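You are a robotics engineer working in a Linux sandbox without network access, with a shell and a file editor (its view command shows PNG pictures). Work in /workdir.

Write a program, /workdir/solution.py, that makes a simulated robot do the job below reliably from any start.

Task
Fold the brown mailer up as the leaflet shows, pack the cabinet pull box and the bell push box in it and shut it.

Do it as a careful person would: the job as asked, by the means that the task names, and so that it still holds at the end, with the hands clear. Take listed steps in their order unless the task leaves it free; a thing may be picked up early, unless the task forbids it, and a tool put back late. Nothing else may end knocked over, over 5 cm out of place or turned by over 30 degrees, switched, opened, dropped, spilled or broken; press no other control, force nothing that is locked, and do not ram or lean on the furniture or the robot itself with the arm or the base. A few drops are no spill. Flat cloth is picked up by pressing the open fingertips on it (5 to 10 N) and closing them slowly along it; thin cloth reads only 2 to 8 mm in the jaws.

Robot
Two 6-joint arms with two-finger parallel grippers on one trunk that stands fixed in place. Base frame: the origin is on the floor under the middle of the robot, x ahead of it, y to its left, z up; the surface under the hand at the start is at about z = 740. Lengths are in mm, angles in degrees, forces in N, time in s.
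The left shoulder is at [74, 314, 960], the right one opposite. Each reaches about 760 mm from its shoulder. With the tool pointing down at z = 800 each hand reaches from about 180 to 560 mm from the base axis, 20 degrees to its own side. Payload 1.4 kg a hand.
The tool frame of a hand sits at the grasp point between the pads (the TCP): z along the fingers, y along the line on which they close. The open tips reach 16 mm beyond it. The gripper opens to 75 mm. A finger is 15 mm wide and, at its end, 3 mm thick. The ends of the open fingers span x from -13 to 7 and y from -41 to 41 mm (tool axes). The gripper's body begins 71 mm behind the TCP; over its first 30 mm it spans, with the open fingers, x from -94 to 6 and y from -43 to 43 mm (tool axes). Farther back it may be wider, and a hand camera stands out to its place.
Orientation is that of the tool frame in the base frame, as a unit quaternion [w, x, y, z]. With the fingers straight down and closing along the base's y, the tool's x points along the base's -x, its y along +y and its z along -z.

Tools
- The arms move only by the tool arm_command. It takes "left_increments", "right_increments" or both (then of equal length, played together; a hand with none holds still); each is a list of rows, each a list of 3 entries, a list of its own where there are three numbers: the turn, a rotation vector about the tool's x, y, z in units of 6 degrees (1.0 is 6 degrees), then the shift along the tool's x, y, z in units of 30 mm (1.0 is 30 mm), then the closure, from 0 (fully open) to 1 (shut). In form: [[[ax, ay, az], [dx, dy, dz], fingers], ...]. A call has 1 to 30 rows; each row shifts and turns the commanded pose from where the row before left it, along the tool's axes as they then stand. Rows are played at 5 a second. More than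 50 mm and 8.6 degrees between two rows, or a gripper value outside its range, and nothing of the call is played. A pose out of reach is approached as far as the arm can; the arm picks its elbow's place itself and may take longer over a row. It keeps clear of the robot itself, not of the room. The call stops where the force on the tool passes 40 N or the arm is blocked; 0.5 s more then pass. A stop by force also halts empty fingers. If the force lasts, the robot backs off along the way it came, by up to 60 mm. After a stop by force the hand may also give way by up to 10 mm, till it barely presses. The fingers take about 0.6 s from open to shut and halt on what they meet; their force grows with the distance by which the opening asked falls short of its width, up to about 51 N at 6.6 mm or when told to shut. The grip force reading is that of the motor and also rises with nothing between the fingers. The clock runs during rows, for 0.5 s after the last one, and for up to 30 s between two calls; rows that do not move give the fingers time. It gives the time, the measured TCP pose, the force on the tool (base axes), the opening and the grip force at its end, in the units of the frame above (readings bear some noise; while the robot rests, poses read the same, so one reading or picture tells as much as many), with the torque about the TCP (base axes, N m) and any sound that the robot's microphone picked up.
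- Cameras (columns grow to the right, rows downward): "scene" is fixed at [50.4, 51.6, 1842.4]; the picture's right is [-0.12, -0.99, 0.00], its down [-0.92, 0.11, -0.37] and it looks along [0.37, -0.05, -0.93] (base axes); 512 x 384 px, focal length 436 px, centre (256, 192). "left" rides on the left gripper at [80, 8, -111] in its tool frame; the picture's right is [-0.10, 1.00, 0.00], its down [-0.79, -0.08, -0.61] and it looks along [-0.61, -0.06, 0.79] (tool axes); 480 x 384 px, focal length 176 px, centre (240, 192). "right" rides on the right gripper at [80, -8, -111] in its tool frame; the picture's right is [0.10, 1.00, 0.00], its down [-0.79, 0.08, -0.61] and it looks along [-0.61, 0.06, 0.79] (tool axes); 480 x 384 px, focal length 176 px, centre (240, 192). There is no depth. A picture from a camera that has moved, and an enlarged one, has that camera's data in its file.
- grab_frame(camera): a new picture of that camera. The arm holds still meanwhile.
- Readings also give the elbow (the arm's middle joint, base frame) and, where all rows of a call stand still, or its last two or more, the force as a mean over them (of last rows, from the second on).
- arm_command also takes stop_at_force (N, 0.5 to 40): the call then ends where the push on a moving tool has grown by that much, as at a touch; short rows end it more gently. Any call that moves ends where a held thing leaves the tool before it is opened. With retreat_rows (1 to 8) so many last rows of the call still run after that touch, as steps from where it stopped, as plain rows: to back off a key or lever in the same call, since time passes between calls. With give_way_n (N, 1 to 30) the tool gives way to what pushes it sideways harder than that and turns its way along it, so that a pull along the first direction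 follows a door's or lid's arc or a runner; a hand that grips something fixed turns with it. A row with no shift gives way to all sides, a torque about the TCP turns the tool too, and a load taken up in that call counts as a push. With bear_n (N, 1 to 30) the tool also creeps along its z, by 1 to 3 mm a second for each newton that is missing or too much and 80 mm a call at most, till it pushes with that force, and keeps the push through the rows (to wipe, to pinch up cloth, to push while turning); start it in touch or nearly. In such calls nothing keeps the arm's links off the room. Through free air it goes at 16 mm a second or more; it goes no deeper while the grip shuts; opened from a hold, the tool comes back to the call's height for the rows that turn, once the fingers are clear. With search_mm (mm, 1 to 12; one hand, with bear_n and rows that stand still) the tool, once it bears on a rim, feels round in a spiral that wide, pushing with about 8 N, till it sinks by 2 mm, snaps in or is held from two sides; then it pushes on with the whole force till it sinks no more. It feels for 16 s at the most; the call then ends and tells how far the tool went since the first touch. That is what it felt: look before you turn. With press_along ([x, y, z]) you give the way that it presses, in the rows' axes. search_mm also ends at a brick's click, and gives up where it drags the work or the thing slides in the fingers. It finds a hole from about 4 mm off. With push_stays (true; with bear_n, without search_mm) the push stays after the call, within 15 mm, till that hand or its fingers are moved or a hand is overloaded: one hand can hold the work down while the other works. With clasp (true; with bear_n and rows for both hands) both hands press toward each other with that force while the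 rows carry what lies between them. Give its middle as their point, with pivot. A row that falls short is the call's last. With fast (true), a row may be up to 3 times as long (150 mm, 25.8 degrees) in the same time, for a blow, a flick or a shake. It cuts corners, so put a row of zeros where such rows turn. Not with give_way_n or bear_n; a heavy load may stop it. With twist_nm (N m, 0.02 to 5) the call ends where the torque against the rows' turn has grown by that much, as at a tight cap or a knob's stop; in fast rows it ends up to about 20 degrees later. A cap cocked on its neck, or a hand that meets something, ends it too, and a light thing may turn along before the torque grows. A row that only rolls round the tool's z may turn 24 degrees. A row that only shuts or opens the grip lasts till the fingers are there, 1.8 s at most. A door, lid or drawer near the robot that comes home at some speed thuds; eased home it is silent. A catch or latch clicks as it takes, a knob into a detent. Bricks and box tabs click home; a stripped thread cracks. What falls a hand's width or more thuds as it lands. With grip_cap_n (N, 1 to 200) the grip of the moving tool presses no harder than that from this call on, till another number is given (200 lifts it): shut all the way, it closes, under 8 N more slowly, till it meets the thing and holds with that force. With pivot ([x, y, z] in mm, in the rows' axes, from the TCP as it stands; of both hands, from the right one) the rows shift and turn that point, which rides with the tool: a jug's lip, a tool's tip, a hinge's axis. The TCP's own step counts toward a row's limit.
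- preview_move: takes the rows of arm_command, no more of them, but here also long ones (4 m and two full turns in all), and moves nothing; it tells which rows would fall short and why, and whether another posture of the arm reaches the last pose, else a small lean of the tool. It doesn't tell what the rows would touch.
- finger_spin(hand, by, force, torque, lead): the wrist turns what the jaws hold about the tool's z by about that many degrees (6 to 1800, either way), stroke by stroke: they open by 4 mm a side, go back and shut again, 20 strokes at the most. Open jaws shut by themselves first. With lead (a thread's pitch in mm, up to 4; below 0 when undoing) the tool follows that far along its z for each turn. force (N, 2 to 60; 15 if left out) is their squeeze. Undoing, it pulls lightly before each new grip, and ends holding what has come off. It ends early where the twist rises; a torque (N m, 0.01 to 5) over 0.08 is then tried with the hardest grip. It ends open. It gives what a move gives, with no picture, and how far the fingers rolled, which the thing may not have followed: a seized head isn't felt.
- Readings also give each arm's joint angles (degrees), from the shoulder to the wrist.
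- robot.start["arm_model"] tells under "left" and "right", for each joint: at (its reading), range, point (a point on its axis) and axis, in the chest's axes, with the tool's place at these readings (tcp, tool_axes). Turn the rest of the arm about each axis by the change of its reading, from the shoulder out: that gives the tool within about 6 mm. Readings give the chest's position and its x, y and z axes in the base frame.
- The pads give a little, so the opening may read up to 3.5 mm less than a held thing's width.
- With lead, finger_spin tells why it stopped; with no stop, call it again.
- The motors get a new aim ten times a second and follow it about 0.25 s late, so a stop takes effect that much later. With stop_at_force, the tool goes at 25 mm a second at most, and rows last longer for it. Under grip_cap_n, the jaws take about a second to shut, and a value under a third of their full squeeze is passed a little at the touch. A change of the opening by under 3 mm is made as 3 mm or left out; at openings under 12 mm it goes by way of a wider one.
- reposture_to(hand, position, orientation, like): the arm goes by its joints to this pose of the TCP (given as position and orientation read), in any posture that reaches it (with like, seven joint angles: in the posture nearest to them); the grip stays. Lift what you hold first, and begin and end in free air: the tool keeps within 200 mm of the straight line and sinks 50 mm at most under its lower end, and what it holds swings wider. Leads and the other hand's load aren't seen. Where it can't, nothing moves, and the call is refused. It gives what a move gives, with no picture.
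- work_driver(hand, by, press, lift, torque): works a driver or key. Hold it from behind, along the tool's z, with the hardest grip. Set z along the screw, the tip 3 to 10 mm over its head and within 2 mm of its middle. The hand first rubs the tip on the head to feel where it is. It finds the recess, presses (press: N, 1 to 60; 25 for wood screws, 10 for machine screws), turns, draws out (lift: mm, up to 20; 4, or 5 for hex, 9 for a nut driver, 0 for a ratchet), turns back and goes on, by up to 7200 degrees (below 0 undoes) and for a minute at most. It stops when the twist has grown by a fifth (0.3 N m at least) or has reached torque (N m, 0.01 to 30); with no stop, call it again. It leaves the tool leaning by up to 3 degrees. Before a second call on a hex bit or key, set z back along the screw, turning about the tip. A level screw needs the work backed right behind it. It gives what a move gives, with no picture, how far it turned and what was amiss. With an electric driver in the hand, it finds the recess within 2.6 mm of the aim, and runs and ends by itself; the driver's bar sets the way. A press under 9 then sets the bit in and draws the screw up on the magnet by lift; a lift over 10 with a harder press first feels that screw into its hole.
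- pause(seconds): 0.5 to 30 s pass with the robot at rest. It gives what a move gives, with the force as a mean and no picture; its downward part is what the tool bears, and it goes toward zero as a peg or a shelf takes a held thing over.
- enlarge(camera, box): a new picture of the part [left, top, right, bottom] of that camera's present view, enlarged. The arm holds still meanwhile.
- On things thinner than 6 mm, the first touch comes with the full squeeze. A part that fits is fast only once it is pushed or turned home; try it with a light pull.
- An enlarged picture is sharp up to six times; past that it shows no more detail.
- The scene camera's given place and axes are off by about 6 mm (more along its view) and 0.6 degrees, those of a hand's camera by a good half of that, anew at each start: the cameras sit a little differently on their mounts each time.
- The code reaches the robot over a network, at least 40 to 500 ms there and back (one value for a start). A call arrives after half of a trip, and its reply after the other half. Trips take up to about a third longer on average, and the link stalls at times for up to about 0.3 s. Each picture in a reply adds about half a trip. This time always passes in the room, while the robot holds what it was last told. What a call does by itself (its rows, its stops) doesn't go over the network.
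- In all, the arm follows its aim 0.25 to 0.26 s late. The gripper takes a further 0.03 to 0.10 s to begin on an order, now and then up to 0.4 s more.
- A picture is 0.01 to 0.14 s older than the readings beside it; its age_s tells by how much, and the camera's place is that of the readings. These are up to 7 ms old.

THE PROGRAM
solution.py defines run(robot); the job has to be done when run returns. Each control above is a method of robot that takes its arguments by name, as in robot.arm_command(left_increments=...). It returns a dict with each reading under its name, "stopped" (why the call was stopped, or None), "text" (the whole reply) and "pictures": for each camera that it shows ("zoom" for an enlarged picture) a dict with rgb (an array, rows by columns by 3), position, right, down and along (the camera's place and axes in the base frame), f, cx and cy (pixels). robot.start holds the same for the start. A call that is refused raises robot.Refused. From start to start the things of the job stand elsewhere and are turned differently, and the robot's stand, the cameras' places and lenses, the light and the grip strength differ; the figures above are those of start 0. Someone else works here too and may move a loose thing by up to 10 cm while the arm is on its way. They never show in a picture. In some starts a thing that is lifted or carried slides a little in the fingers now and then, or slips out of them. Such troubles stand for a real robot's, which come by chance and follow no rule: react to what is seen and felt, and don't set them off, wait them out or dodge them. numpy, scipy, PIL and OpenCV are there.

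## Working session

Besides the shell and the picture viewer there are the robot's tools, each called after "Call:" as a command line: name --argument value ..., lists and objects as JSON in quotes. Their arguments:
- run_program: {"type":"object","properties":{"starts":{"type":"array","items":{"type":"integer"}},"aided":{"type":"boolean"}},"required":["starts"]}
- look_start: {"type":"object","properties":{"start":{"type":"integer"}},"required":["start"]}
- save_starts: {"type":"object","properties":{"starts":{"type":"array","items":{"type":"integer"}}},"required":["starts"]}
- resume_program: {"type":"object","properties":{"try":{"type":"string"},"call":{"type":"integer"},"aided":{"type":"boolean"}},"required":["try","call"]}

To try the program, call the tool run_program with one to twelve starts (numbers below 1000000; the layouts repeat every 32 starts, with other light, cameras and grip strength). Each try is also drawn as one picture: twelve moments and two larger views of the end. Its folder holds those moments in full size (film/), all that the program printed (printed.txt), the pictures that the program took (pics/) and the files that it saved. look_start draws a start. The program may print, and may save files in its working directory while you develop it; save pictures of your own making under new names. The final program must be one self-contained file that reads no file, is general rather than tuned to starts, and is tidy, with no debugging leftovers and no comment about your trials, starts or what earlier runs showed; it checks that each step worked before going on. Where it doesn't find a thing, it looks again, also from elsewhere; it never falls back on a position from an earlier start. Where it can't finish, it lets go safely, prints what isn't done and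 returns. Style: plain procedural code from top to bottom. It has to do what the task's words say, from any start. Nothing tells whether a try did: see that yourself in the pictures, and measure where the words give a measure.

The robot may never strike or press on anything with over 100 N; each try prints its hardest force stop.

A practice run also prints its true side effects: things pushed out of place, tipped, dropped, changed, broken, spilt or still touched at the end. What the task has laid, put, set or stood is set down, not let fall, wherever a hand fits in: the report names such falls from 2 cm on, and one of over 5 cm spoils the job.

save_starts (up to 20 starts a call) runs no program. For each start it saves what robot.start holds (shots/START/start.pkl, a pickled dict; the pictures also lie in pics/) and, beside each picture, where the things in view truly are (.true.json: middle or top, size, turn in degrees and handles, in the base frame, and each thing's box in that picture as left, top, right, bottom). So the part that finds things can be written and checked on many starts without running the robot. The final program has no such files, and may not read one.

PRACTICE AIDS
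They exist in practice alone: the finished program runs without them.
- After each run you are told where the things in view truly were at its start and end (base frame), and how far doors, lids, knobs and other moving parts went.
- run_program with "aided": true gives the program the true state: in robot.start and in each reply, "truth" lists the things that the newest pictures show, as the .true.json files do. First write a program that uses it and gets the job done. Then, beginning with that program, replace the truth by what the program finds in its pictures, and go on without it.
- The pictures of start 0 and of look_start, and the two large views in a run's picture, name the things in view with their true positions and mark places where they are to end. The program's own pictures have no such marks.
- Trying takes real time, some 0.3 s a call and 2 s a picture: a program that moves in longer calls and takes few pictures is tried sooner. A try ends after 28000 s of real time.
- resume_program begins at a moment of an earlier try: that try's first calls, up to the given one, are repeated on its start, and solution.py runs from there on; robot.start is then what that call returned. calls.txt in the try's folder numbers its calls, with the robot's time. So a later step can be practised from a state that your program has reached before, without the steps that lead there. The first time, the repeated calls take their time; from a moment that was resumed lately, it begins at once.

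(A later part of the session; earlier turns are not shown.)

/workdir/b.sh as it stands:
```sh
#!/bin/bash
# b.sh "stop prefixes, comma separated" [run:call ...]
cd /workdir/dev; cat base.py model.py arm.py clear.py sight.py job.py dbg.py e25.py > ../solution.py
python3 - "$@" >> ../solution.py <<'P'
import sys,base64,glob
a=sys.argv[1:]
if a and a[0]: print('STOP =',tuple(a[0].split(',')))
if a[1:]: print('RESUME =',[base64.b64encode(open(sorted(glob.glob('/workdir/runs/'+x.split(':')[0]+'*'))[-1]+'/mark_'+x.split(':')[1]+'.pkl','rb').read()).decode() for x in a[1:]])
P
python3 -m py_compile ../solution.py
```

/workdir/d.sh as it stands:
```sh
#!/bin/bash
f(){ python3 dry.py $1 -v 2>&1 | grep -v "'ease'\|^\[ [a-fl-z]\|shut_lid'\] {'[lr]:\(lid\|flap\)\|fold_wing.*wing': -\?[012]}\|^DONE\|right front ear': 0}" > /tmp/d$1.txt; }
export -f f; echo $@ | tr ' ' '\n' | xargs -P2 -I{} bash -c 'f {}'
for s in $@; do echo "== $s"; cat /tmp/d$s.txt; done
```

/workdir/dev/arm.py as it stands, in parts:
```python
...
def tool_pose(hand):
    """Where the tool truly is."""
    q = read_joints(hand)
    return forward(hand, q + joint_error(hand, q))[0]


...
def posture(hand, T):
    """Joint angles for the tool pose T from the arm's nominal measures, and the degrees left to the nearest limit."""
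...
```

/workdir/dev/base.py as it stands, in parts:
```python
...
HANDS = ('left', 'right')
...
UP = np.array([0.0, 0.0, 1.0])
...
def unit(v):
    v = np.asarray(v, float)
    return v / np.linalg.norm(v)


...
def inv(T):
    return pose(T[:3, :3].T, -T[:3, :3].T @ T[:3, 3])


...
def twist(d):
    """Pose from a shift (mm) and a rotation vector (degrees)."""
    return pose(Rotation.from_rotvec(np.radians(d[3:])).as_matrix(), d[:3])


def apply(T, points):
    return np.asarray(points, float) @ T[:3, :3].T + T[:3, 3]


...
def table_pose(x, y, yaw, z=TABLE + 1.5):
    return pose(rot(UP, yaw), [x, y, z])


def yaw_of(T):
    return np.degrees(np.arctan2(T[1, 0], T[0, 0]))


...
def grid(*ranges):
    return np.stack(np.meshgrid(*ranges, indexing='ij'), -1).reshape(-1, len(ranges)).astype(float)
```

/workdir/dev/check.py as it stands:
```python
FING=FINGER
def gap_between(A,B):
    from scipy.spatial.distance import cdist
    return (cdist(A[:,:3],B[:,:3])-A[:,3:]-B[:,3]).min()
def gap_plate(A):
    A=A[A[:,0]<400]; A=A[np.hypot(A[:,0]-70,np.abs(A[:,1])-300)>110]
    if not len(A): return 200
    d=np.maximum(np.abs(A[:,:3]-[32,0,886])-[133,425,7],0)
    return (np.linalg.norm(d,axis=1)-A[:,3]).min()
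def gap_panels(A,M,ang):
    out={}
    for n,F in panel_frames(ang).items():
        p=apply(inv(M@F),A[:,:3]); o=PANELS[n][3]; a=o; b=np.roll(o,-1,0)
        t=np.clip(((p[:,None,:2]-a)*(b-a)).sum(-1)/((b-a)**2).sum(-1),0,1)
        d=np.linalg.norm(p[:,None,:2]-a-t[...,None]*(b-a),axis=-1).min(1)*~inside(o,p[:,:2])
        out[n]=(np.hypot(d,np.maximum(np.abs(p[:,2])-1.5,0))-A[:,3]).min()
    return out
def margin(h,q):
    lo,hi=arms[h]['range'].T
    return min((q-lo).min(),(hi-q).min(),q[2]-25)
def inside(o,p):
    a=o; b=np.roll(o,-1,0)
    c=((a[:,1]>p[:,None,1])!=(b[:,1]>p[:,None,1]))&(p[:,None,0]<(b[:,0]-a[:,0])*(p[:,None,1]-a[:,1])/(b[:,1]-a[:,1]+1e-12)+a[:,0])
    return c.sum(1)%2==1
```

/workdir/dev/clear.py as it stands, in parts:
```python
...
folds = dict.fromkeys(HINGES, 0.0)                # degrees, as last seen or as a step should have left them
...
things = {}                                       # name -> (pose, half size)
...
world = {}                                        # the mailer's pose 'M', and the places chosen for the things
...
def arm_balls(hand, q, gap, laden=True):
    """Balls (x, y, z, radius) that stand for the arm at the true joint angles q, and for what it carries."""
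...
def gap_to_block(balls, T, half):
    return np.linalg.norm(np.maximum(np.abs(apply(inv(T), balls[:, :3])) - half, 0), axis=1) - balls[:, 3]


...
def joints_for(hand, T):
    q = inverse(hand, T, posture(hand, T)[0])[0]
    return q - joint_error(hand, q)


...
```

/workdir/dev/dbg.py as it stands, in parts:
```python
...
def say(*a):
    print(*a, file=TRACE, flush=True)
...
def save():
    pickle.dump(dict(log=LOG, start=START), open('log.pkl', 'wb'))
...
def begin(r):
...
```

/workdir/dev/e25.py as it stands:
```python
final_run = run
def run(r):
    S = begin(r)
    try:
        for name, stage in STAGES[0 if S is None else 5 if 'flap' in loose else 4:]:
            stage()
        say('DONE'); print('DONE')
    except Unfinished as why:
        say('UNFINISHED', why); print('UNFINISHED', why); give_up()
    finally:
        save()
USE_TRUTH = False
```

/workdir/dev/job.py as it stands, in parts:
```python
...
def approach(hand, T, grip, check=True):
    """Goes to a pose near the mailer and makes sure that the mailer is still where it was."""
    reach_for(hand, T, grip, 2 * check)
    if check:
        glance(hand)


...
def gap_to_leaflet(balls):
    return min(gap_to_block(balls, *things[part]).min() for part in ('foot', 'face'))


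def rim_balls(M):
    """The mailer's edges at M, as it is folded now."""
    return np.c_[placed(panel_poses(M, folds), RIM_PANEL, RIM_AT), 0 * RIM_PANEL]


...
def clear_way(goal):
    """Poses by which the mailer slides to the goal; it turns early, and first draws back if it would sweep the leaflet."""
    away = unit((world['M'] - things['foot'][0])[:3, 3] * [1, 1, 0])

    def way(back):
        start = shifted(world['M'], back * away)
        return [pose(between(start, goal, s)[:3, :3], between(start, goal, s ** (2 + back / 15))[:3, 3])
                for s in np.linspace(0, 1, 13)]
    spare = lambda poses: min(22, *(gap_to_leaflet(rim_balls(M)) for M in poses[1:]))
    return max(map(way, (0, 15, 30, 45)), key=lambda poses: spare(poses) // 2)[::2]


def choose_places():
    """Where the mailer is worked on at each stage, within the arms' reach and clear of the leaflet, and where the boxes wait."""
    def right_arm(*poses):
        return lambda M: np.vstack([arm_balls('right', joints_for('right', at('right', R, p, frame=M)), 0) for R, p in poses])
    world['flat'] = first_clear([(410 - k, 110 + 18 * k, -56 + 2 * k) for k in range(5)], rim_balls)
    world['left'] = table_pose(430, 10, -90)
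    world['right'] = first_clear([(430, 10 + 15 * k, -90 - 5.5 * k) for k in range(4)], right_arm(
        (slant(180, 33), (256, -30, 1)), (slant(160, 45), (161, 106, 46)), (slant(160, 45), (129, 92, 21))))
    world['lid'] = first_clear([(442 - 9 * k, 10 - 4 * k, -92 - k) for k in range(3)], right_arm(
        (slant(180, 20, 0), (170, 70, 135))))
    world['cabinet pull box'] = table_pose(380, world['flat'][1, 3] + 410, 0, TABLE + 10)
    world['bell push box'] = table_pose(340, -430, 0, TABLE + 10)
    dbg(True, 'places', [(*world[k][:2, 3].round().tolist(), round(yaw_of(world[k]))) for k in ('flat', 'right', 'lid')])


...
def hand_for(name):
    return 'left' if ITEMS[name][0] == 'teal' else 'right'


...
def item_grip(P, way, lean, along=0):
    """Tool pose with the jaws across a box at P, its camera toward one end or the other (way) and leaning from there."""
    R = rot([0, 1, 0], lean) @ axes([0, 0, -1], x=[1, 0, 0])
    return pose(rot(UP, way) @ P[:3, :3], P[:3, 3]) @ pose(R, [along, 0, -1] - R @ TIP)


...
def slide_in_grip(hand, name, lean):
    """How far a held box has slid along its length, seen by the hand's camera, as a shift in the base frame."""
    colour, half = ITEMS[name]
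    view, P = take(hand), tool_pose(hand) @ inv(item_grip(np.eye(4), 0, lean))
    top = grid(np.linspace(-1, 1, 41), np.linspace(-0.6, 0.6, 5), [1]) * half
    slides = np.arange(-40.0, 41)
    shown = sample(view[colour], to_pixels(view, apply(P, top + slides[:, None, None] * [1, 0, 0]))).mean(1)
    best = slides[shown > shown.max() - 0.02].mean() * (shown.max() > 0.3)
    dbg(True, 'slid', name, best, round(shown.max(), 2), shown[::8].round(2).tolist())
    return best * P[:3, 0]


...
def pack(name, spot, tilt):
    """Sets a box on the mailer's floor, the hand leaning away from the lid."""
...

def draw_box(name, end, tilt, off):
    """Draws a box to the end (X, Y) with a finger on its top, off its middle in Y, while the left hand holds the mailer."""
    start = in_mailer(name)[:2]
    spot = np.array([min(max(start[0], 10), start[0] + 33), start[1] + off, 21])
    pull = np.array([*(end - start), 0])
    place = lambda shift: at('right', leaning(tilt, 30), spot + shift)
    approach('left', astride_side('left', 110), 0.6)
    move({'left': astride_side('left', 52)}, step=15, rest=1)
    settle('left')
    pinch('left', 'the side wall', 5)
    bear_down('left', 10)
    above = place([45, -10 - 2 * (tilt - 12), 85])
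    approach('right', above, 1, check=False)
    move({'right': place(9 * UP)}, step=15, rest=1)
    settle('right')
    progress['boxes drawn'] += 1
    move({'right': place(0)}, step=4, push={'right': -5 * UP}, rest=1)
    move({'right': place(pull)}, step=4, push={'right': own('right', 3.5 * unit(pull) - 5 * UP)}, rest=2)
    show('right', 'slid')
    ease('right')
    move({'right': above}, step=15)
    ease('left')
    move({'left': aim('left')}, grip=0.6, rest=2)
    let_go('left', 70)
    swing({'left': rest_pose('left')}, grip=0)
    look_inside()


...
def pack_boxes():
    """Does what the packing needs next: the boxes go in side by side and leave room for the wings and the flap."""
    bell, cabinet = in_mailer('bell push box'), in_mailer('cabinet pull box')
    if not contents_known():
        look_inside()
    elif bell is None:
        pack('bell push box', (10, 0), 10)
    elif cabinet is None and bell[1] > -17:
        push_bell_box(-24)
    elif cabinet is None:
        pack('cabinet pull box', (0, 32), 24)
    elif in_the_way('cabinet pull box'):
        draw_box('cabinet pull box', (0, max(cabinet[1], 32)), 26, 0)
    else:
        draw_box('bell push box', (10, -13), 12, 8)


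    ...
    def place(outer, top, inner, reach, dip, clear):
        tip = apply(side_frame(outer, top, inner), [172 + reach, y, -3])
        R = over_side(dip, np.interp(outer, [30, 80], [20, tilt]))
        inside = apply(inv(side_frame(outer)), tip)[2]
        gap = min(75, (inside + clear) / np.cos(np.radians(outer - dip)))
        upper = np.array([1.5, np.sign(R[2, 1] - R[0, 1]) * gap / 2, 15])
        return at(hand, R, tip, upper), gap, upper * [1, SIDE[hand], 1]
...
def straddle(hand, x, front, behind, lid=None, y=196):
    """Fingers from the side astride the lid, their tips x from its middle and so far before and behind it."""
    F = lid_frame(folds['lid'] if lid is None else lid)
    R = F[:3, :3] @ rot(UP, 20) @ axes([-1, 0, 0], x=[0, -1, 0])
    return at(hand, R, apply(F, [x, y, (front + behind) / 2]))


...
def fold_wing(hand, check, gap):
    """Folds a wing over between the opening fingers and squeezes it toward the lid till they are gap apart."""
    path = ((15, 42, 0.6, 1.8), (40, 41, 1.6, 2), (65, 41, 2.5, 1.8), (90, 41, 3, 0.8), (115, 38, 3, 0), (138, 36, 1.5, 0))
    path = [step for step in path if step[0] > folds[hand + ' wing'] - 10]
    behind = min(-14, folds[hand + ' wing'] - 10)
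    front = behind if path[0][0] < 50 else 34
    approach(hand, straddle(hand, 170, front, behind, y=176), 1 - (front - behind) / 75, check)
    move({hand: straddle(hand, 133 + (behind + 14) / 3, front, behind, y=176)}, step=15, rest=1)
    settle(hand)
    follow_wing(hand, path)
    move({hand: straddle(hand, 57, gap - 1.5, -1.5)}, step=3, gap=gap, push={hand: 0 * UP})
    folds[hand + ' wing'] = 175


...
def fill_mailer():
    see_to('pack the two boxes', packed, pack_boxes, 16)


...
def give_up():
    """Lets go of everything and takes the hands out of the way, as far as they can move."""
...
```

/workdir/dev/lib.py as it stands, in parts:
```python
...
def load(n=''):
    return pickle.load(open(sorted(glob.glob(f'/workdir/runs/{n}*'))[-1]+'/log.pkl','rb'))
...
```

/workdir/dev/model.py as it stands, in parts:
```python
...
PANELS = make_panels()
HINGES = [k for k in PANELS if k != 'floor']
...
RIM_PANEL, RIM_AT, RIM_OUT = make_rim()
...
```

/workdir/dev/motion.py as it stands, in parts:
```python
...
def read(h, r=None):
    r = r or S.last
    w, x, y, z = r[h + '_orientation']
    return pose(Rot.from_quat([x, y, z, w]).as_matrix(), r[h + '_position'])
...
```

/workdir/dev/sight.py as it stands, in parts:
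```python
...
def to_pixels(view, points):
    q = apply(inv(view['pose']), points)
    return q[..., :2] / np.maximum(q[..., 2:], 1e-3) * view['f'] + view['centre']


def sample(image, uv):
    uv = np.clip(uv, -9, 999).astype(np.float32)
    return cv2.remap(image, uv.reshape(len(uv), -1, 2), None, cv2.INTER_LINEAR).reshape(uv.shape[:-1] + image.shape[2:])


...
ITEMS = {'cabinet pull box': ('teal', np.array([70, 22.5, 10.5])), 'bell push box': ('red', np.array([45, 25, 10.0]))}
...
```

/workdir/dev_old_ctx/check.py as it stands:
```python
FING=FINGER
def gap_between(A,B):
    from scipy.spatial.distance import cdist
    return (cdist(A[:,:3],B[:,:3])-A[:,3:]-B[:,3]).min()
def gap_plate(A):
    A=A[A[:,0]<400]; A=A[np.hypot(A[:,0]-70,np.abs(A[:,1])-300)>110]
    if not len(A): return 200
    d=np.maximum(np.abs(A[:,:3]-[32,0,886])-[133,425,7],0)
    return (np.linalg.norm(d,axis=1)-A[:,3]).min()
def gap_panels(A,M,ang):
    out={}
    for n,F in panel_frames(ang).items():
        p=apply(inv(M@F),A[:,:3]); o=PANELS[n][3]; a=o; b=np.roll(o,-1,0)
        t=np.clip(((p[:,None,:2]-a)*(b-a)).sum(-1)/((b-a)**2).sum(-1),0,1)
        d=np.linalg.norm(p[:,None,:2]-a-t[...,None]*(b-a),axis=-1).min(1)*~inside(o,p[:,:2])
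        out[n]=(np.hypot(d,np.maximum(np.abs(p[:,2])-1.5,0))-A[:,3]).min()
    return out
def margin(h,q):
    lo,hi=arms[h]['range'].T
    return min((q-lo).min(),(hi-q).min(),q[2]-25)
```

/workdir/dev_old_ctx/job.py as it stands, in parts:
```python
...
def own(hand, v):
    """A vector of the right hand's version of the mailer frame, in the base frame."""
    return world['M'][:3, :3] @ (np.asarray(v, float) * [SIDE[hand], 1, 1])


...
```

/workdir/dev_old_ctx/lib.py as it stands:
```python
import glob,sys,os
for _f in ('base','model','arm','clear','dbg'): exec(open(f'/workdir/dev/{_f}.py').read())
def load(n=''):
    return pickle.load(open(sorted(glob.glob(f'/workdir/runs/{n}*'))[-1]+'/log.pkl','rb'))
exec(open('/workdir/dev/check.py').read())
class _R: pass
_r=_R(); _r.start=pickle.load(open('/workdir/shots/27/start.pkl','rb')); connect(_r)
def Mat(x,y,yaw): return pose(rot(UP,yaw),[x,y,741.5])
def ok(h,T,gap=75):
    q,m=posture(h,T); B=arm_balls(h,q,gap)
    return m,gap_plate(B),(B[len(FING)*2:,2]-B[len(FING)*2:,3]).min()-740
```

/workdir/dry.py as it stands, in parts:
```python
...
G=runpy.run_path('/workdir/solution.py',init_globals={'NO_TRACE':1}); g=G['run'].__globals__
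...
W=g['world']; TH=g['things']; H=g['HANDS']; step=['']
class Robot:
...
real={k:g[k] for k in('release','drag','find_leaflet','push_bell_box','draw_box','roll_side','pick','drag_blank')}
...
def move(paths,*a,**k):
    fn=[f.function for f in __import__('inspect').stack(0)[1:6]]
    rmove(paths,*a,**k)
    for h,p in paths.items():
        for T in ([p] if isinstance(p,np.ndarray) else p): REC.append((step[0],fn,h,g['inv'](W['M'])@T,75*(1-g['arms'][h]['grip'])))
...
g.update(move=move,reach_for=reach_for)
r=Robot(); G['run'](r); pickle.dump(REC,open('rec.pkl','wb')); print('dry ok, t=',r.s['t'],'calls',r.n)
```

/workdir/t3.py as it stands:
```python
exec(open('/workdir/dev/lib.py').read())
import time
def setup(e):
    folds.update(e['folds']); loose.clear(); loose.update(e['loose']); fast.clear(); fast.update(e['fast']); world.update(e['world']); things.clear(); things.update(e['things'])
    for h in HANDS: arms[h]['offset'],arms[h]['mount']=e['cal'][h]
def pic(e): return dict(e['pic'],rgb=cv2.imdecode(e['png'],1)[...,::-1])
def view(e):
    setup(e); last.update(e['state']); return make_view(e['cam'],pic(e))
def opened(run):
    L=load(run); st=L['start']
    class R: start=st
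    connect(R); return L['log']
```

```bash
cd /workdir && grep -v "tuck_lid" /tmp/d8.txt | cut -c1-170; cat > /tmp/sw2.py <<'P'
exec(open('/workdir/dev/lib.py').read()); exec(open('/workdir/dev/job.py').read())
import json
dbg=lambda *a:0
L=json.load(open('/workdir/dev/leaflets.json')); N=list(PANELS)
def gap(M):
    b=rim_balls(M); g=np.minimum(*[gap_to_block(b,*things[p]) for p in('foot','face')]); return '%3.0f %-15s'%(g.min(),N[RIM_PANEL[g.argmin()]])
for k in (8,31,30,23,0,7,16,19):
    T=table_pose(*L[str(k)],740); things.clear(); things.update(foot=(T,np.array([210,97,3])),face=(T@twist([0,-20,133,-29.5,0,0]),np.array([210,4,153])))
    for h in HINGES: folds[h]=0
    choose_places()
    folds.update(front=87,back=55); folds.update({'right front ear':97,'right back ear':97})
    out=[gap(world['right'])]+[gap(table_pose(430,10+15*j,-90-y*j)) for j,y in((0,0),(1,0),(2,0),(1,3),(2,3))]
    print(k,*out)
P
python3 /tmp/sw2.py
```

```text
   places [(406.0, 182.0, -48), (430.0, 55.0, -106), (433.0, 6.0, -93)]
   park cabinet pull box 0 0 25
   park bell push box 180 0 42
   drag [406. 182.] -48 [-120.   92.] [120. -92.] 61
[ get a hold on the lid 211
98   !! raise the back wall ['raise_back', 'make_walls'] arms,plate,jl,jr [499.  -1.   1.  19.] [  -7.  -19.  174.   -1.   49. -108.] 
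   way left 30.000000000000004 30.676223595381533
   way right 0.0 18.18539802315639
   way left 0.0 18.18784897410066
   way right 0.0 43.46189823329295
   way right 0.0 43.46191145167063
   way right 0.0 46.724058091158255
   way right 0.0 46.72890051885575
  !! shut the lid ['swing', 'approach', 'fold_wing', 'ready_lid'] {'r:face': -7}
dry ok, t= 1233.7 calls 531
8  48 flap             18 right inner      22 right wing       25 right wing       27 right wing       35 right wing     
31  28 right wing        0 right wing        5 right wing        9 right inner       0 right wing        7 right wing     
30  16 flap             16 flap             22 flap             24 right wing       21 flap             27 flap           
23  49 flap             43 flap             44 flap             45 flap             47 flap             50 flap           
0  50 right wing       38 right wing       41 right wing       48 right wing       45 right wing       54 right wing     
7  53 right wing       42 right wing       52 right wing       62 right inner      52 right wing       62 right wing     
16  83 right inner      35 right inner      37 right inner      42 right inner      48 right inner      63 right inner    
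19 121 right inner      46 right inner      59 right inner      73 right inner      63 right inner      81 right inner    
```

```bash
cd /workdir && cat > /tmp/sw3.py <<'P'
exec(open('/workdir/dev/lib.py').read()); exec(open('/workdir/dev/job.py').read())
import json
dbg=lambda *a:0
L=json.load(open('/workdir/dev/leaflets.json')); REC=pickle.load(open('/tmp/dry30/rec.pkl','rb'))
R=[r for r in REC if r[0]=='shut the lid' and r[2]=='right']
for k in (8,31,30,23,0,7):
    T=table_pose(*L[str(k)],740); things.clear(); things.update(foot=(T,np.array([210,97,3])),face=(T@twist([0,-20,133,-29.5,0,0]),np.array([210,4,153])))
    for h in HINGES: folds[h]=0
    choose_places(); print(k,world['lid'][:2,3],round(yaw_of(world['lid'])))
    for P in [(442,10,-92),(433,6,-93),(424,2,-94),(433,30,-96),(433,40,-100),(435,30,-92)]:
        M=table_pose(*P); g=[(gap_to_leaflet(arm_balls('right',joints_for('right',M@r[3]),r[4])),r[1][0],r[3][:3,3].round()) for r in R]
        b=min(g,key=lambda x:x[0]); m=min(posture('right',M@r[3])[1] for r in R); ml=min(posture('left',M@r[3])[1] for r in REC if r[0]=='shut the lid' and r[2]=='left')
        pl=min(gap_plate(arm_balls(r[2],joints_for(r[2],M@r[3]),r[4])) for r in REC if r[0] in('shut the lid',))
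        print('   ',P,round(b[0]),b[1:],'margins',round(m),round(ml),'plate',round(pl))
    if k==30: break
P
python3 /tmp/sw3.py
```

```text
8 [433.   6.] -93
    (442, 10, -92) -11 ('approach', array([184.,  76., 121.])) margins 7 11 plate 48
    (433, 6, -93) 1 ('approach', array([184.,  76., 121.])) margins 5 10 plate 40
    (424, 2, -94) 12 ('approach', array([184.,  76., 121.])) margins 3 10 plate 33
    (433, 30, -96) 19 ('approach', array([184.,  76., 121.])) margins 4 -11 plate 40
    (433, 40, -100) 40 ('approach', array([184.,  76., 121.])) margins 2 -31 plate 36
    (435, 30, -92) -1 ('approach', array([184.,  76., 121.])) margins 7 5 plate 42
31 [442.  10.] -92
    (442, 10, -92) 30 ('fold_wing', array([147.,  76., 121.])) margins 7 11 plate 48
    (433, 6, -93) 43 ('fold_wing', array([147.,  76., 121.])) margins 5 10 plate 40
    (424, 2, -94) 56 ('fold_wing', array([147.,  76., 121.])) margins 3 10 plate 33
    (433, 30, -96) 51 ('fold_wing', array([147.,  76., 121.])) margins 4 -11 plate 40
    (433, 40, -100) 62 ('follow_wing', array([104.,  50., 130.])) margins 2 -31 plate 36
    (435, 30, -92) 32 ('fold_wing', array([147.,  76., 121.])) margins 7 5 plate 42
30 [442.  10.] -92
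    (442, 10, -92) 74 ('follow_wing', array([121.,  53., 124.])) margins 7 11 plate 48
    (433, 6, -93) 84 ('follow_wing', array([104.,  50., 130.])) margins 5 10 plate 40
    (424, 2, -94) 94 ('follow_wing', array([104.,  50., 130.])) margins 3 10 plate 33
    (433, 30, -96) 87 ('follow_wing', array([121.,  53., 124.])) margins 4 -11 plate 40
    (433, 40, -100) 95 ('follow_wing', array([121.,  53., 124.])) margins 2 -31 plate 36
    (435, 30, -92) 78 ('follow_wing', array([121.,  53., 124.])) margins 7 5 plate 42
```

```bash
cd /workdir && python3 - <<'P'
p='dev/job.py'; t=open(p).read()
def sub(a,b):
    global t
    assert t.count(a)==1,(t.count(a),a); t=t.replace(a,b)
sub('''    spare = lambda poses: min(22, *(gap_to_leaflet(rim_balls(M)) for M in poses[1:]))
    return max(map(way, (0, 15, 30, 45)), key=lambda poses: spare(poses) // 2)[::2]
''','''    spare = lambda poses: round(min(22, *(gap_to_leaflet(rim_balls(M)) for M in poses[1:])))
    return max(map(way, (0, 15, 30, 45)), key=spare)[::2]
''')
sub("approach(hand, straddle(hand, 170, front, behind, y=176)","approach(hand, straddle(hand, 158, front, behind, y=176)")
open(p,'w').write(t)
P
./b.sh "" && (SLID=25 ./d.sh 8 24; SLID=-30 ./d.sh 5 27) 2>&1 | grep -v "tuck_lid\|way \|park\|drag \|places" | cut -c1-190; grep -n "^\[pack\|^\[shut" runs/061_start190/trace.txt | head -8; cp dev/e25.py dev/e25_plain.py
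```

```text
== 8
[ get a hold on the lid 211
98   !! raise the back wall ['raise_back', 'make_walls'] arms,plate,jl,jr [499.  -1.   1.  19.] [  -7.  -19.  174.   -1.   49. -108.] 
  !! shut the lid ['swing', 'approach', 'fold_wing', 'ready_lid'] {'r:face': -6}
dry ok, t= 1276.7 calls 549
== 24
[ get a hold on the lid 217
   !! route right -7 106 19
dry ok, t= 1225.6 calls 536
== 5
[ get a hold on the lid 268
   !! route right -7 106 19
dry ok, t= 1276.9 calls 561
== 27
[ get a hold on the lid 199
   !! route right -7 106 19
dry ok, t= 1207.7 calls 525
181:[pack the bell push box @582 t=968 cpu=34]
197:[pack the cabinet pull box @624 t=1048 cpu=36]
215:[shut the lid @681 t=1152 cpu=39]
245:[shut the lid @766 t=1295 cpu=44]
```

```bash
cd /workdir && cp dry.py /tmp/dry_dbg.py && python3 - <<'P'
t=open('/tmp/dry_dbg.py').read()
t=t.replace("r=Robot(); G['run'](r)","""rroute=g['route']
def route(h,end):
    s=g['arms'][h]['q']; w=rroute(h,end)
    if step[0]=='shut the lid' and h=='right':
        c=[round(g['gap_to_leaflet'](g['arm_balls'](h,q,75*(1-g['arms'][h]['grip'])))) for q in [s]+w]
        if min(c)<25: print('ROUTE',c,g['clearance'](h,[s]+w).round(), (g['inv'](W['M'])@g['forward'](h,end)[0])[:3,3].round(),W['M'][:2,3])
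    return w
g['route']=route
r=Robot(); G['run'](r)""")
open('/tmp/dry_dbg.py','w').write(t)
P
python3 /tmp/dry_dbg.py 8 | grep "ROUTE\|r:face"
```

```text
ROUTE [40, 50, 61, 75, 62, 51, 43, 36, 32, 29, 28, 29, 32, 37, 24, 12, 2] [20. 39. 48. 61. 61. 51. 43. 36. 32. 29. 26. 22. 19. 19. 17. 12.  2.] [171.  76. 121.] [433.   6.]
  !! shut the lid ['swing', 'approach', 'fold_wing', 'ready_lid'] {'r:face': -6}
```

```bash
cd /workdir && sed -i 's/(slant(180, 20, 0), (170, 70, 135))))/(slant(180, 20, 0), (158, 76, 116))))/' dev/job.py && ./b.sh "" && ./d.sh 8 31 2>&1 | grep -v "way \|park\|drag " | cut -c1-190
cat > dev/e25.py <<'P'
final_run = run
real_pick, real_slide = pick, slide_in_grip
def pick(hand, name, way, lean):
    """test: grip off-centre without telling"""
    g = globals(); real = item_grip; off = OFF[name]
    g['item_grip'] = lambda P, w, l, along=0: real(P, w, l, off)
    try: return real_pick(hand, name, way, lean)
    finally: g['item_grip'] = real
def slide_in_grip(hand, name, lean):
    v = real_slide(hand, name, lean)
    return v * CORRECT
OFF = {'bell push box': 24, 'cabinet pull box': -13}; CORRECT = 1
def run(r):
    S = begin(r)
    try:
        fill_mailer(); say('DONE'); print('DONE')
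    except Unfinished as why:
        say('UNFINISHED', why); print('UNFINISHED', why); give_up()
    finally:
        save()
USE_TRUTH = False
P
./b.sh "" 061_start190:582
```

```text
== 8
   places [(406.0, 182.0, -48), (430.0, 55.0, -106), (424.0, 2.0, -94)]
[ get a hold on the lid 211
98   !! raise the back wall ['raise_back', 'make_walls'] arms,plate,jl,jr [499.  -1.   1.  19.] [  -7.  -19.  174.   -1.   49. -108.] 
98   !! shut the lid ['fold_flap', 'ready_lid', 'shut_lid'] arms,plate,jl,jr [152. 101.  28.   2.]  [ 13.  37. 142. -86.  26. -89.]
98   !! shut the lid ['fold_flap', 'ready_lid', 'shut_lid'] arms,plate,jl,jr [152. 101.  28.   2.]  [ 13.  37. 142. -86.  26. -89.]
  !! shut the lid ['tuck_lid', 'shut_lid', 'shut_mailer'] {'l:lid': -1}
  !! shut the lid ['tuck_lid', 'shut_lid', 'shut_mailer'] {'l:lid': -2}
  !! shut the lid ['tuck_lid', 'shut_lid', 'shut_mailer'] {'l:lid': -4}
  !! shut the lid ['tuck_lid', 'shut_lid', 'shut_mailer'] {'l:lid': -5}
  !! shut the lid ['tuck_lid', 'shut_lid', 'shut_mailer'] {'l:lid': -6}
  !! shut the lid ['tuck_lid', 'shut_lid', 'shut_mailer'] {'l:lid': -6}
  !! shut the lid ['tuck_lid', 'shut_lid', 'shut_mailer'] {'l:lid': -4}
  !! shut the lid ['tuck_lid', 'shut_lid', 'shut_mailer'] {'l:lid': -2}
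dry ok, t= 1233.5 calls 531
== 31
   places [(410.0, 110.0, -56), (430.0, 55.0, -106), (442.0, 10.0, -92)]
[ get a hold on the lid 215
   !! route right -7 106 19
  !! shut the lid ['tuck_lid', 'shut_lid', 'shut_mailer'] {'l:lid': -1}
  !! shut the lid ['tuck_lid', 'shut_lid', 'shut_mailer'] {'l:lid': -2}
  !! shut the lid ['tuck_lid', 'shut_lid', 'shut_mailer'] {'l:lid': -4}
  !! shut the lid ['tuck_lid', 'shut_lid', 'shut_mailer'] {'l:lid': -5}
  !! shut the lid ['tuck_lid', 'shut_lid', 'shut_mailer'] {'l:lid': -6}
  !! shut the lid ['tuck_lid', 'shut_lid', 'shut_mailer'] {'l:lid': -6}
  !! shut the lid ['tuck_lid', 'shut_lid', 'shut_mailer'] {'l:lid': -4}
  !! shut the lid ['tuck_lid', 'shut_lid', 'shut_mailer'] {'l:lid': -2}
dry ok, t= 1216.6 calls 534
```

Call:
resume_program --try "061_start190" --call 582 --aided true

```text
start 190: the program ran to its end; ended at 1151 s after 103 calls; force stops 0; side effects: none; picture: runs/069_start190/film.png
truly, at the start (base frame, mm): brown mailer middle [391.0, 297.0, 741.0], turned -161.0 degrees; cabinet pull box middle [277.0, 515.0, 750.0], turned -12.0 degrees; brown mailer inside top [393.0, 293.0, 743.0], turned -161.0 degrees; bell push box middle [386.0, -259.0, 750.0], turned 37.0 degrees; brown mailer front wall middle [361.0, 387.0, 741.0], turned to 0.0 degrees (shut 90.0, open 0.0); brown mailer right front ear middle [245.0, 346.0, 741.0], turned to -0.0 degrees (shut 90.0, open 0.0); brown mailer right outer wall middle [267.0, 254.0, 741.0], turned to 0.0 degrees (shut 90.0, open 0.0); brown mailer right wall top middle [232.0, 242.0, 741.0], turned to 0.0 degrees (shut 90.0, open 0.0); brown mailer left front ear middle [477.0, 425.0, 741.0], turned to -0.0 degrees (shut 90.0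, open 0.0); brown mailer right inner wall middle [197.0, 231.0, 741.0], turned to 0.0 degrees (shut 90.0, open 0.0); brown mailer right back ear middle [306.0, 169.0, 741.0], turned to 0.0 degrees (shut 90.0, open 0.0); brown mailer back wall middle [422.0, 207.0, 741.0], turned to -0.0 degrees (shut 90.0, open 0.0); brown mailer left outer wall middle [516.0, 340.0, 741.0], turned to 0.0 degrees (shut 90.0, open 0.0); brown mailer left wall top middle [551.0, 352.0, 741.0], turned to 0.0 degrees (shut 90.0, open 0.0); brown mailer left back ear middle [538.0, 248.0, 741.0], turned to 0.0 degrees (shut 90.0, open 0.0); brown mailer left inner wall middle [585.0, 363.0, 741.0], turned to 0.0 degrees (shut 90.0, open 0.0)
truly, at the end (base frame, mm): brown mailer middle [424.0, -5.0, 741.0], turned -92.0 degrees; cabinet pull box middle [459.0, -9.0, 753.0], turned -92.0 degrees; brown mailer inside top [428.0, -5.0, 743.0], turned -92.0 degrees; bell push box middle [411.0, -14.0, 753.0], turned 88.0 degrees; brown mailer right lid wing middle [483.0, -119.0, 869.0], turned to 0.0 degrees (shut 90.0, open 0.0); brown mailer left lid wing middle [492.0, 105.0, 869.0], turned to -3.0 degrees (shut 90.0, open 0.0); brown mailer tuck flap middle [488.0, -7.0, 958.0], turned to 0.6 degrees (shut 90.0, open 0.0); brown mailer right wall top middle [420.0, -100.0, 809.0], turned to 88.0 degrees (shut 90.0, open 0.0); brown mailer left wall top middle [427.0, 90.0, 809.0], turned to 84.4 degrees (shut 90.0, open 0.0); brown mailer left front ear middle [392.0, 91.0, 774.0], turned to 89.6 degrees (shut 90.0, open 0.0); brown mailer lid middle [487.0, -7.0, 868.0], turned to -0.4 degrees (shut 90.0, open 0.0); brown mailer right front ear middle [386.0, -99.0, 774.0], turned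 to 89.5 degrees (shut 90.0, open 0.0); brown mailer right outer wall middle [420.0, -104.0, 775.0], turned to 89.6 degrees (shut 90.0, open 0.0); brown mailer left outer wall middle [427.0, 93.0, 775.0], turned to 89.6 degrees (shut 90.0, open 0.0); brown mailer left inner wall middle [427.0, 86.0, 776.0], turned to 95.0 degrees (shut 90.0, open 0.0); brown mailer right inner wall middle [421.0, -97.0, 776.0], turned to 91.4 degrees (shut 90.0, open 0.0)
truly, parts that move: brown mailer front wall turns from 90 (shut) to 0 (open) degrees: 0 at the start, 0 to 160.9 on the way, 89.4 at the end; brown mailer right front ear turns from 90 (shut) to 0 (open) degrees: -0 at the start, -75.4 to 172 on the way, 89.5 at the end; brown mailer right outer wall turns from 90 (shut) to 0 (open) degrees: 0 at the start, 0 to 90.5 on the way, 89.6 at the end; brown mailer right wall top turns from 90 (shut) to 0 (open) degrees: 0 at the start, 0 to 98.1 on the way, 88 at the end; brown mailer left front ear turns from 90 (shut) to 0 (open) degrees: -0 at the start, -77.3 to 172 on the way, 89.6 at the end; brown mailer right inner wall turns from 90 (shut) to 0 (open) degrees: 0 at the start, 0 to 99.5 on the way, 91.4 at the end; brown mailer right back ear turns from 90 (shut) to 0 (open) degrees: 0 at the start, -1.2 to 162.9 on the way, 89.5 at the end; brown mailer back wall turns from 90 (shut) to 0 (open) degrees: -0 at the start, -0 to 139.3 on the way, 89.4 at the end
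DONE
```

```bash
cd /workdir && cut -c1-200 runs/069_start190/trace.txt; ls runs/069_start190/pics | grep png | tr '\n' ' '
```

```text
[pack the two boxes @582 t=968 cpu=1]
    cabi true [376. 534. 750.] 0.0 0 in box [-531.  -70.    8.] err [1. 3. 0.] 0
    bell true [ 337. -421.  750.] -1.0 0 in box [425. -86.   8.] err [-2. -7.  0.] 1
    cabi true [376. 534. 750.] 0.0 0 in box [-531.  -70.    8.] err [1. 3. 0.] 0
    bell true [ 337. -421.  750.] -1.0 0 in box [425. -86.   8.] err [-1. -6.  0.] 1
    . load r tip=431,-113,5 err=-1,-2,-2 F=1,-1,4 g=49 426,1,741,-92,0 LW=-3
    . load r tip=11,-12,104 err=1,-1,-1 F=-6,-5,-2 g=49 426,1,741,-92,0 
   slid bell push box -21.5 0.79 [0.5, 0.6200000047683716, 0.75, 0.699999988079071, 0.5199999809265137, 0.3700000047683716, 0.20000000298023224, 0.05000000074505806, -0.11999999731779099, -0.259999990
    . down r tip=32,-3,14 err=0,-3,-1 F=-1,-1,5 g=49 426,1,741,-92,0 
    cabi true [376. 534. 750.] 0.0 0 in box [-531.  -70.    8.] err [1. 3. 0.] 0
    bell true [431.  -4. 753.] 88.0 0 in box [ 6. -2. 12.] err [-1.  4.  0.] 1
look #4 0.82 432,2,-91 
[pack the two boxes @608 t=1019 cpu=3]
    . slid r tip=1,10,15 err=-1,4,3 F=1,-2,3 g=0 422,2,741,-92,0 
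    cabi true [376. 534. 750.] 0.0 0 in box [-530.  -69.    8.] err [1. 3. 0.] 0
    bell true [407.  -2. 753.] 86.0 0 in box [  5. -25.  12.] err [-5.  2.  0.] 0
look #8 0.79 428,3,-92 
[pack the two boxes @627 t=1048 cpu=3]
   item cabinet pull box [376. 540. 750.] 0.59 1
    cabi true [376. 534. 750.] 0.0 0 in box [-530.  -67.    8.] err [0. 6. 0.] 1
    bell true [407.  -2. 753.] 86.0 0 in box [  5. -21.  12.] err [-5.  2.  0.] 0
    cabi true [376. 534. 750.] 0.0 0 in box [-530.  -67.    8.] err [-1.  4.  0.] 0
    bell true [407.  -2. 753.] 86.0 0 in box [  5. -21.  12.] err [-5.  2.  0.] 0
    . load l tip=-536,-53,8 err=-2,2,0 F=0,1,4 g=44 421,2,741,-92,0 
    . load l tip=1,3,107 err=1,-2,-2 F=-6,6,-2 g=44 421,2,741,-92,0 LW=-3
   slid cabinet pull box 16.4 0.79 [0.09000000357627869, 0.18000000715255737, 0.27000001072883606, 0.3700000047683716, 0.4699999988079071, 0.5799999833106995, 0.6899999976158142, 0.7699999809265137, 0
    . down l tip=19,30,28 err=3,-2,9 F=-3,4,8 g=44 421,0,745,-91,2 
    cabi true [465.  -4. 753.] -92.0 0 in box [ 6. 37. 12.] err [2. 3. 0.] 0
    bell true [398.  -2. 753.] 88.0 0 in box [  5. -30.  12.] err [-1.  2.  0.] 0
look #14 0.80 430,-3,-92 
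[pack the two boxes @656 t=1104 cpu=5]
    . pinch l tip=-95,-19,52 err=0,-1,-0 F=4,-1,0 g=9 423,-5,741,-92,0 LW=-3
    . slid r tip=24,-2,23 err=1,3,2 F=-6,-1,7 g=0 423,-5,741,-92,0 LW=-3
    cabi true [465.  -5. 753.] -92.0 0 in box [ 1. 35. 12.] err [2. 3. 0.] 0
    bell true [417. -11. 753.] 88.0 0 in box [  8. -13.  12.] err [-2.  3.  0.] 0
look #18 0.81 430,-4,-92 
DONE
636_zoom.png 640_right.png 642_right.png 649_right.png 660_right.png 662_zoom.png 663_zoom.png 666_right.png 680_right.png 682_zoom.png 683_zoom.png 686_left.png 688_left.png 698_left.png 710_right.png 712_zoom.png 713_zoom.png 716_left.png 740_right.png 742_zoom.png 743_zoom.png 
```

```bash
cd /workdir && cat > /tmp/sl.py <<'P'
exec(open('/workdir/t3.py').read()); exec(open('/workdir/dev/job.py').read())
log=opened('069_start190')
for e in log:
    h=e['cam']
    if h in HANDS and 40<e['state'][h+'_finger_gap']<55:
        v=view(e); name=[n for n in ITEMS if hand_for(n)==h][0]; colour,half=ITEMS[name]
        T=tool_pose(h); Mi=inv(world['M']); lean=round(abs(np.degrees(np.arcsin((Mi@T)[0,2])))/10)*10
        P=T@inv(item_grip(np.eye(4),0,lean))
        for zs in ([1],[-0.6,1],[-1,1],[0]):
            top=grid(np.linspace(-1,1,41),np.linspace(-.6,.6,5),zs)*half; slides=np.arange(-40.,41)
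            shown=sample(v[colour],to_pixels(v,apply(P,top+slides[:,None,None]*[1,0,0]))).mean(1)
            print(name,lean,zs,slides[shown>shown.max()-.02].mean(),shown.max().round(2))
P
python3 /tmp/sl.py; sed -i "s/^OFF = .*/OFF = {'bell push box': 35, 'cabinet pull box': -16}; CORRECT = 0/" dev/e25.py; ./b.sh "" 061_start190:582
```

```text
bell push box 0 [1] -21.5 0.79
bell push box 0 [-0.6, 1] -26.5 0.77
bell push box 0 [-1, 1] -27.5 0.76
bell push box 0 [0] -31.0 0.85
cabinet pull box 0 [1] 16.4 0.79
cabinet pull box 0 [-0.6, 1] 14.5 0.84
cabinet pull box 0 [-1, 1] 14.5 0.84
cabinet pull box 0 [0] 11.0 0.87
```

Call:
resume_program --try "061_start190" --call 582 --aided true

```text
start 190: the program ran to its end; ended at 1298 s after 192 calls; force stops 0; side effects: none; picture: runs/070_start190/film.png
truly, at the start (base frame, mm): brown mailer middle [391.0, 297.0, 741.0], turned -161.0 degrees; cabinet pull box middle [277.0, 515.0, 750.0], turned -12.0 degrees; brown mailer inside top [393.0, 293.0, 743.0], turned -161.0 degrees; bell push box middle [386.0, -259.0, 750.0], turned 37.0 degrees; brown mailer front wall middle [361.0, 387.0, 741.0], turned to 0.0 degrees (shut 90.0, open 0.0); brown mailer right front ear middle [245.0, 346.0, 741.0], turned to -0.0 degrees (shut 90.0, open 0.0); brown mailer right outer wall middle [267.0, 254.0, 741.0], turned to 0.0 degrees (shut 90.0, open 0.0); brown mailer right wall top middle [232.0, 242.0, 741.0], turned to 0.0 degrees (shut 90.0, open 0.0); brown mailer left front ear middle [477.0, 425.0, 741.0], turned to -0.0 degrees (shut 90.0, open 0.0); brown mailer right inner wall middle [197.0, 231.0, 741.0], turned to 0.0 degrees (shut 90.0, open 0.0); brown mailer right back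 ear middle [306.0, 169.0, 741.0], turned to 0.0 degrees (shut 90.0, open 0.0); brown mailer back wall middle [422.0, 207.0, 741.0], turned to -0.0 degrees (shut 90.0, open 0.0); brown mailer left outer wall middle [516.0, 340.0, 741.0], turned to 0.0 degrees (shut 90.0, open 0.0); brown mailer left wall top middle [551.0, 352.0, 741.0], turned to 0.0 degrees (shut 90.0, open 0.0); brown mailer left back ear middle [538.0, 248.0, 741.0], turned to 0.0 degrees (shut 90.0, open 0.0); brown mailer left inner wall middle [585.0, 363.0, 741.0], turned to 0.0 degrees (shut 90.0, open 0.0)
truly, at the end (base frame, mm): brown mailer middle [423.0, -9.0, 741.0], turned -91.0 degrees; cabinet pull box middle [460.0, -5.0, 753.0], turned -91.0 degrees; brown mailer inside top [427.0, -9.0, 743.0], turned -91.0 degrees; bell push box middle [410.0, -9.0, 753.0], turned 87.0 degrees; brown mailer left lid wing middle [489.0, 102.0, 869.0], turned to -3.0 degrees (shut 90.0, open 0.0); brown mailer right lid wing middle [484.0, -122.0, 869.0], turned to 0.0 degrees (shut 90.0, open 0.0); brown mailer tuck flap middle [487.0, -10.0, 958.0], turned to 0.5 degrees (shut 90.0, open 0.0); brown mailer left wall top middle [424.0, 87.0, 809.0], turned to 84.6 degrees (shut 90.0, open 0.0); brown mailer right wall top middle [421.0, -104.0, 809.0], turned to 87.7 degrees (shut 90.0, open 0.0); brown mailer left front ear middle [390.0, 87.0, 774.0], turned to 89.6 degrees (shut 90.0, open 0.0); brown mailer lid middle [486.0, -10.0, 868.0], turned to -0.4 degrees (shut 90.0, open 0.0); brown mailer left outer wall middle [424.0, 90.0, 775.0], turned to 89.6 degrees (shut 90.0, open 0.0); brown mailer left inner wall middle [424.0, 83.0, 776.0], turned to 94.7 degrees (shut 90.0, open 0.0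); brown mailer right outer wall middle [421.0, -107.0, 775.0], turned to 89.6 degrees (shut 90.0, open 0.0); brown mailer right inner wall middle [421.0, -100.0, 776.0], turned to 91.7 degrees (shut 90.0, open 0.0); brown mailer front wall middle [361.0, -8.0, 775.0], turned to 89.5 degrees (shut 90.0, open 0.0)
truly, parts that move: brown mailer front wall turns from 90 (shut) to 0 (open) degrees: 0 at the start, 0 to 89.5 on the way, 89.5 at the end; brown mailer right front ear turns from 90 (shut) to 0 (open) degrees: -0 at the start, -0 to 89.5 on the way, 89.5 at the end; brown mailer right outer wall turns from 90 (shut) to 0 (open) degrees: 0 at the start, 0 to 89.6 on the way, 89.6 at the end; brown mailer right wall top turns from 90 (shut) to 0 (open) degrees: 0 at the start, 0 to 87.7 on the way, 87.7 at the end; brown mailer left front ear turns from 90 (shut) to 0 (open) degrees: -0 at the start, -0 to 90 on the way, 89.6 at the end; brown mailer right inner wall turns from 90 (shut) to 0 (open) degrees: 0 at the start, 0 to 92.6 on the way, 91.7 at the end; brown mailer right back ear turns from 90 (shut) to 0 (open) degrees: 0 at the start, 0 to 0 on the way, 0 at the end; brown mailer back wall turns from 90 (shut) to 0 (open) degrees: -0 at the start, -0 to 89.5 on the way, 89.5 at the end
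DONE
```

```bash
cd /workdir && python3 - <<'P'
p='dev/job.py'; t=open(p).read()
def sub(a,b):
    global t
    assert t.count(a)==1,(t.count(a),a); t=t.replace(a,b)
sub('''    top = grid(np.linspace(-1, 1, 41), np.linspace(-0.6, 0.6, 5), [1]) * half
    slides = np.arange(-40.0, 41)
    shown = sample(view[colour], to_pixels(view, apply(P, top + slides[:, None, None] * [1, 0, 0]))).mean(1)
''','''    points = grid(np.linspace(-1, 1, 41), np.linspace(-0.6, 0.6, 5), [-0.3, 1]) * half
    slides = np.arange(-40.0, 41)
    shown = sample(view[colour], to_pixels(view, apply(P, points + slides[:, None, None] * [1, 0, 0]))).mean(1)
''')
sub("shown[::8].round(2).tolist())","0)")
open(p,'w').write(t)
P
sed 's/\(bell\|cabi\) true.*in box/\1/' runs/070_start190/trace.txt | grep -v "\[-5[0-9][0-9]\.\|\[42[0-9]\. " | cut -c1-110; sed -i "s/^OFF = .*/OFF = {'bell push box': -22, 'cabinet pull box': 12}; CORRECT = 0/" dev/e25.py
```

```text
[pack the two boxes @582 t=968 cpu=0]
    . load r tip=432,-124,6 err=-0,-3,-2 F=-0,-0,3 g=49 426,1,741,-92,0 LW=-3
    . load r tip=10,-13,104 err=0,-2,-0 F=-7,-6,-1 g=49 426,1,741,-92,0 LW=-3
   slid bell push box -32.0 0.81 [0.699999988079071, 0.8100000023841858, 0.699999988079071, 0.5299999713897705
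    . down r tip=10,-3,15 err=0,-3,0 F=-0,-0,4 g=49 426,1,741,-92,0 LW=-3
    bell [-26.  -3.  12.] err [-1.  2.  0.] 1
look #4 0.81 431,1,-91 
[pack the two boxes @612 t=1023 cpu=2]
    . slid r tip=-29,6,12 err=-1,0,0 F=5,2,-2 g=0 421,3,741,-91,0 LW=-3
    bell [-28. -30.  12.] err [-2. -0.  0.] 3
look #8 0.79 428,4,-91 
[pack the two boxes @631 t=1052 cpu=3]
   item cabinet pull box [376. 538. 750.] 0.59 1
    bell [-26. -27.  12.] err [-2. -0.  0.] 3
    bell [-26. -27.  12.] err [-2. -0.  0.] 3
    . load l tip=-532,-47,7 err=1,-0,-1 F=2,1,3 g=44 421,3,741,-91,0 
    . load l tip=-4,2,106 err=-4,-4,-3 F=-5,4,-2 g=44 421,3,741,-91,0 LW=-3
   slid cabinet pull box 16.4 0.8 [0.11999999731779099, 0.20999999344348907, 0.2800000011920929, 0.37999999523
    . down l tip=1,30,25 err=1,-2,6 F=-1,3,6 g=44 421,2,743,-91,1 
    cabi [-14.  36.  12.] err [1. 4. 0.] 0
    bell [-24. -30.  12.] err [-2.  2.  0.] 3
look #14 0.80 430,-0,-91 
[pack the two boxes @661 t=1108 cpu=4]
    . pinch l tip=-94,-19,52 err=1,-1,-0 F=2,-1,-0 g=9 423,-2,742,-91,0 LW=-3
    . slid r tip=30,37,24 err=-2,2,3 F=1,6,4 g=0 423,-2,741,-91,0 LW=-3
    cabi [-7. 37. 12.] err [1. 3. 0.] 0
    bell [-26. -31.  12.] err [-2.  3.  0.] 2
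look #18 0.79 430,-1,-91 
[pack the two boxes @686 t=1153 cpu=6]
    . pinch l tip=-94,-18,52 err=1,-0,0 F=-1,2,1 g=9 423,-5,742,-91,0 LW=-3
    . slid r tip=19,39,25 err=-2,1,4 F=2,6,5 g=0 423,-5,741,-91,0 LW=-3
    cabi [-5. 36. 12.] err [2. 3. 0.] 0
    bell [-25. -31.  12.] err [-2.  3.  0.] 2
look #22 0.79 430,-4,-91 
[pack the two boxes @716 t=1201 cpu=7]
    . pinch l tip=-96,-19,52 err=-1,-1,-0 F=-4,4,-0 g=9 423,-6,742,-91,0 LW=-3
    . slid r tip=18,39,25 err=-3,0,4 F=2,6,5 g=0 423,-6,741,-91,0 LW=-3
    cabi [-5. 36. 12.] err [2. 4. 0.] 0
    bell [-26. -31.  12.] err [-2.  3.  0.] 2
look #26 0.78 430,-5,-91 
[pack the two boxes @746 t=1250 cpu=8]
    . pinch l tip=-95,-18,52 err=-0,0,0 F=5,-3,0 g=9 423,-9,741,-91,0 LW=-3
    . slid r tip=44,-0,23 err=1,5,2 F=2,5,4 g=0 423,-9,741,-91,0 LW=-3
    cabi [-5. 36. 12.] err [1. 3. 0.] 0
    bell [  1. -14.  12.] err [-2.  2.  0.] 0
look #30 0.79 430,-8,-91 
DONE
```

```bash
cd /workdir && python3 - <<'P'
p='dev/job.py'; t=open(p).read()
def sub(a,b):
    global t
    assert t.count(a)==1,(t.count(a),a); t=t.replace(a,b)
sub("def draw_box(name, end, tilt, off):","def draw_box(name, end, tilt, off, force):")
sub("push={'right': -5 * UP}, rest=1)\n    move({'right': place(pull)}, step=4, push={'right': own('right', 3.5 * unit(pull) - 5 * UP)}, rest=2)",
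    "push={'right': -force * UP}, rest=1)\n    move({'right': place(pull)}, step=4, push={'right': force * own('right', 0.7 * unit(pull) - UP)}, rest=2)")
sub("(0, max(cabinet[1], 32)), 26, 0)","(0, cabinet[1]), 26, -4, 8)")
sub("(10, -13), 12, 8)","(10, -13), 12, 8, 5)")
sub("pack('cabinet pull box', (0, 32), 24)","pack('cabinet pull box', (-1.5, 32), 24)")
open(p,'w').write(t)
P
sed -i "s/^OFF = .*/OFF = {'bell push box': -22, 'cabinet pull box': 13}; CORRECT = 0/" dev/e25.py; ./b.sh "" 061_start190:582
```

```text
(no output)
```

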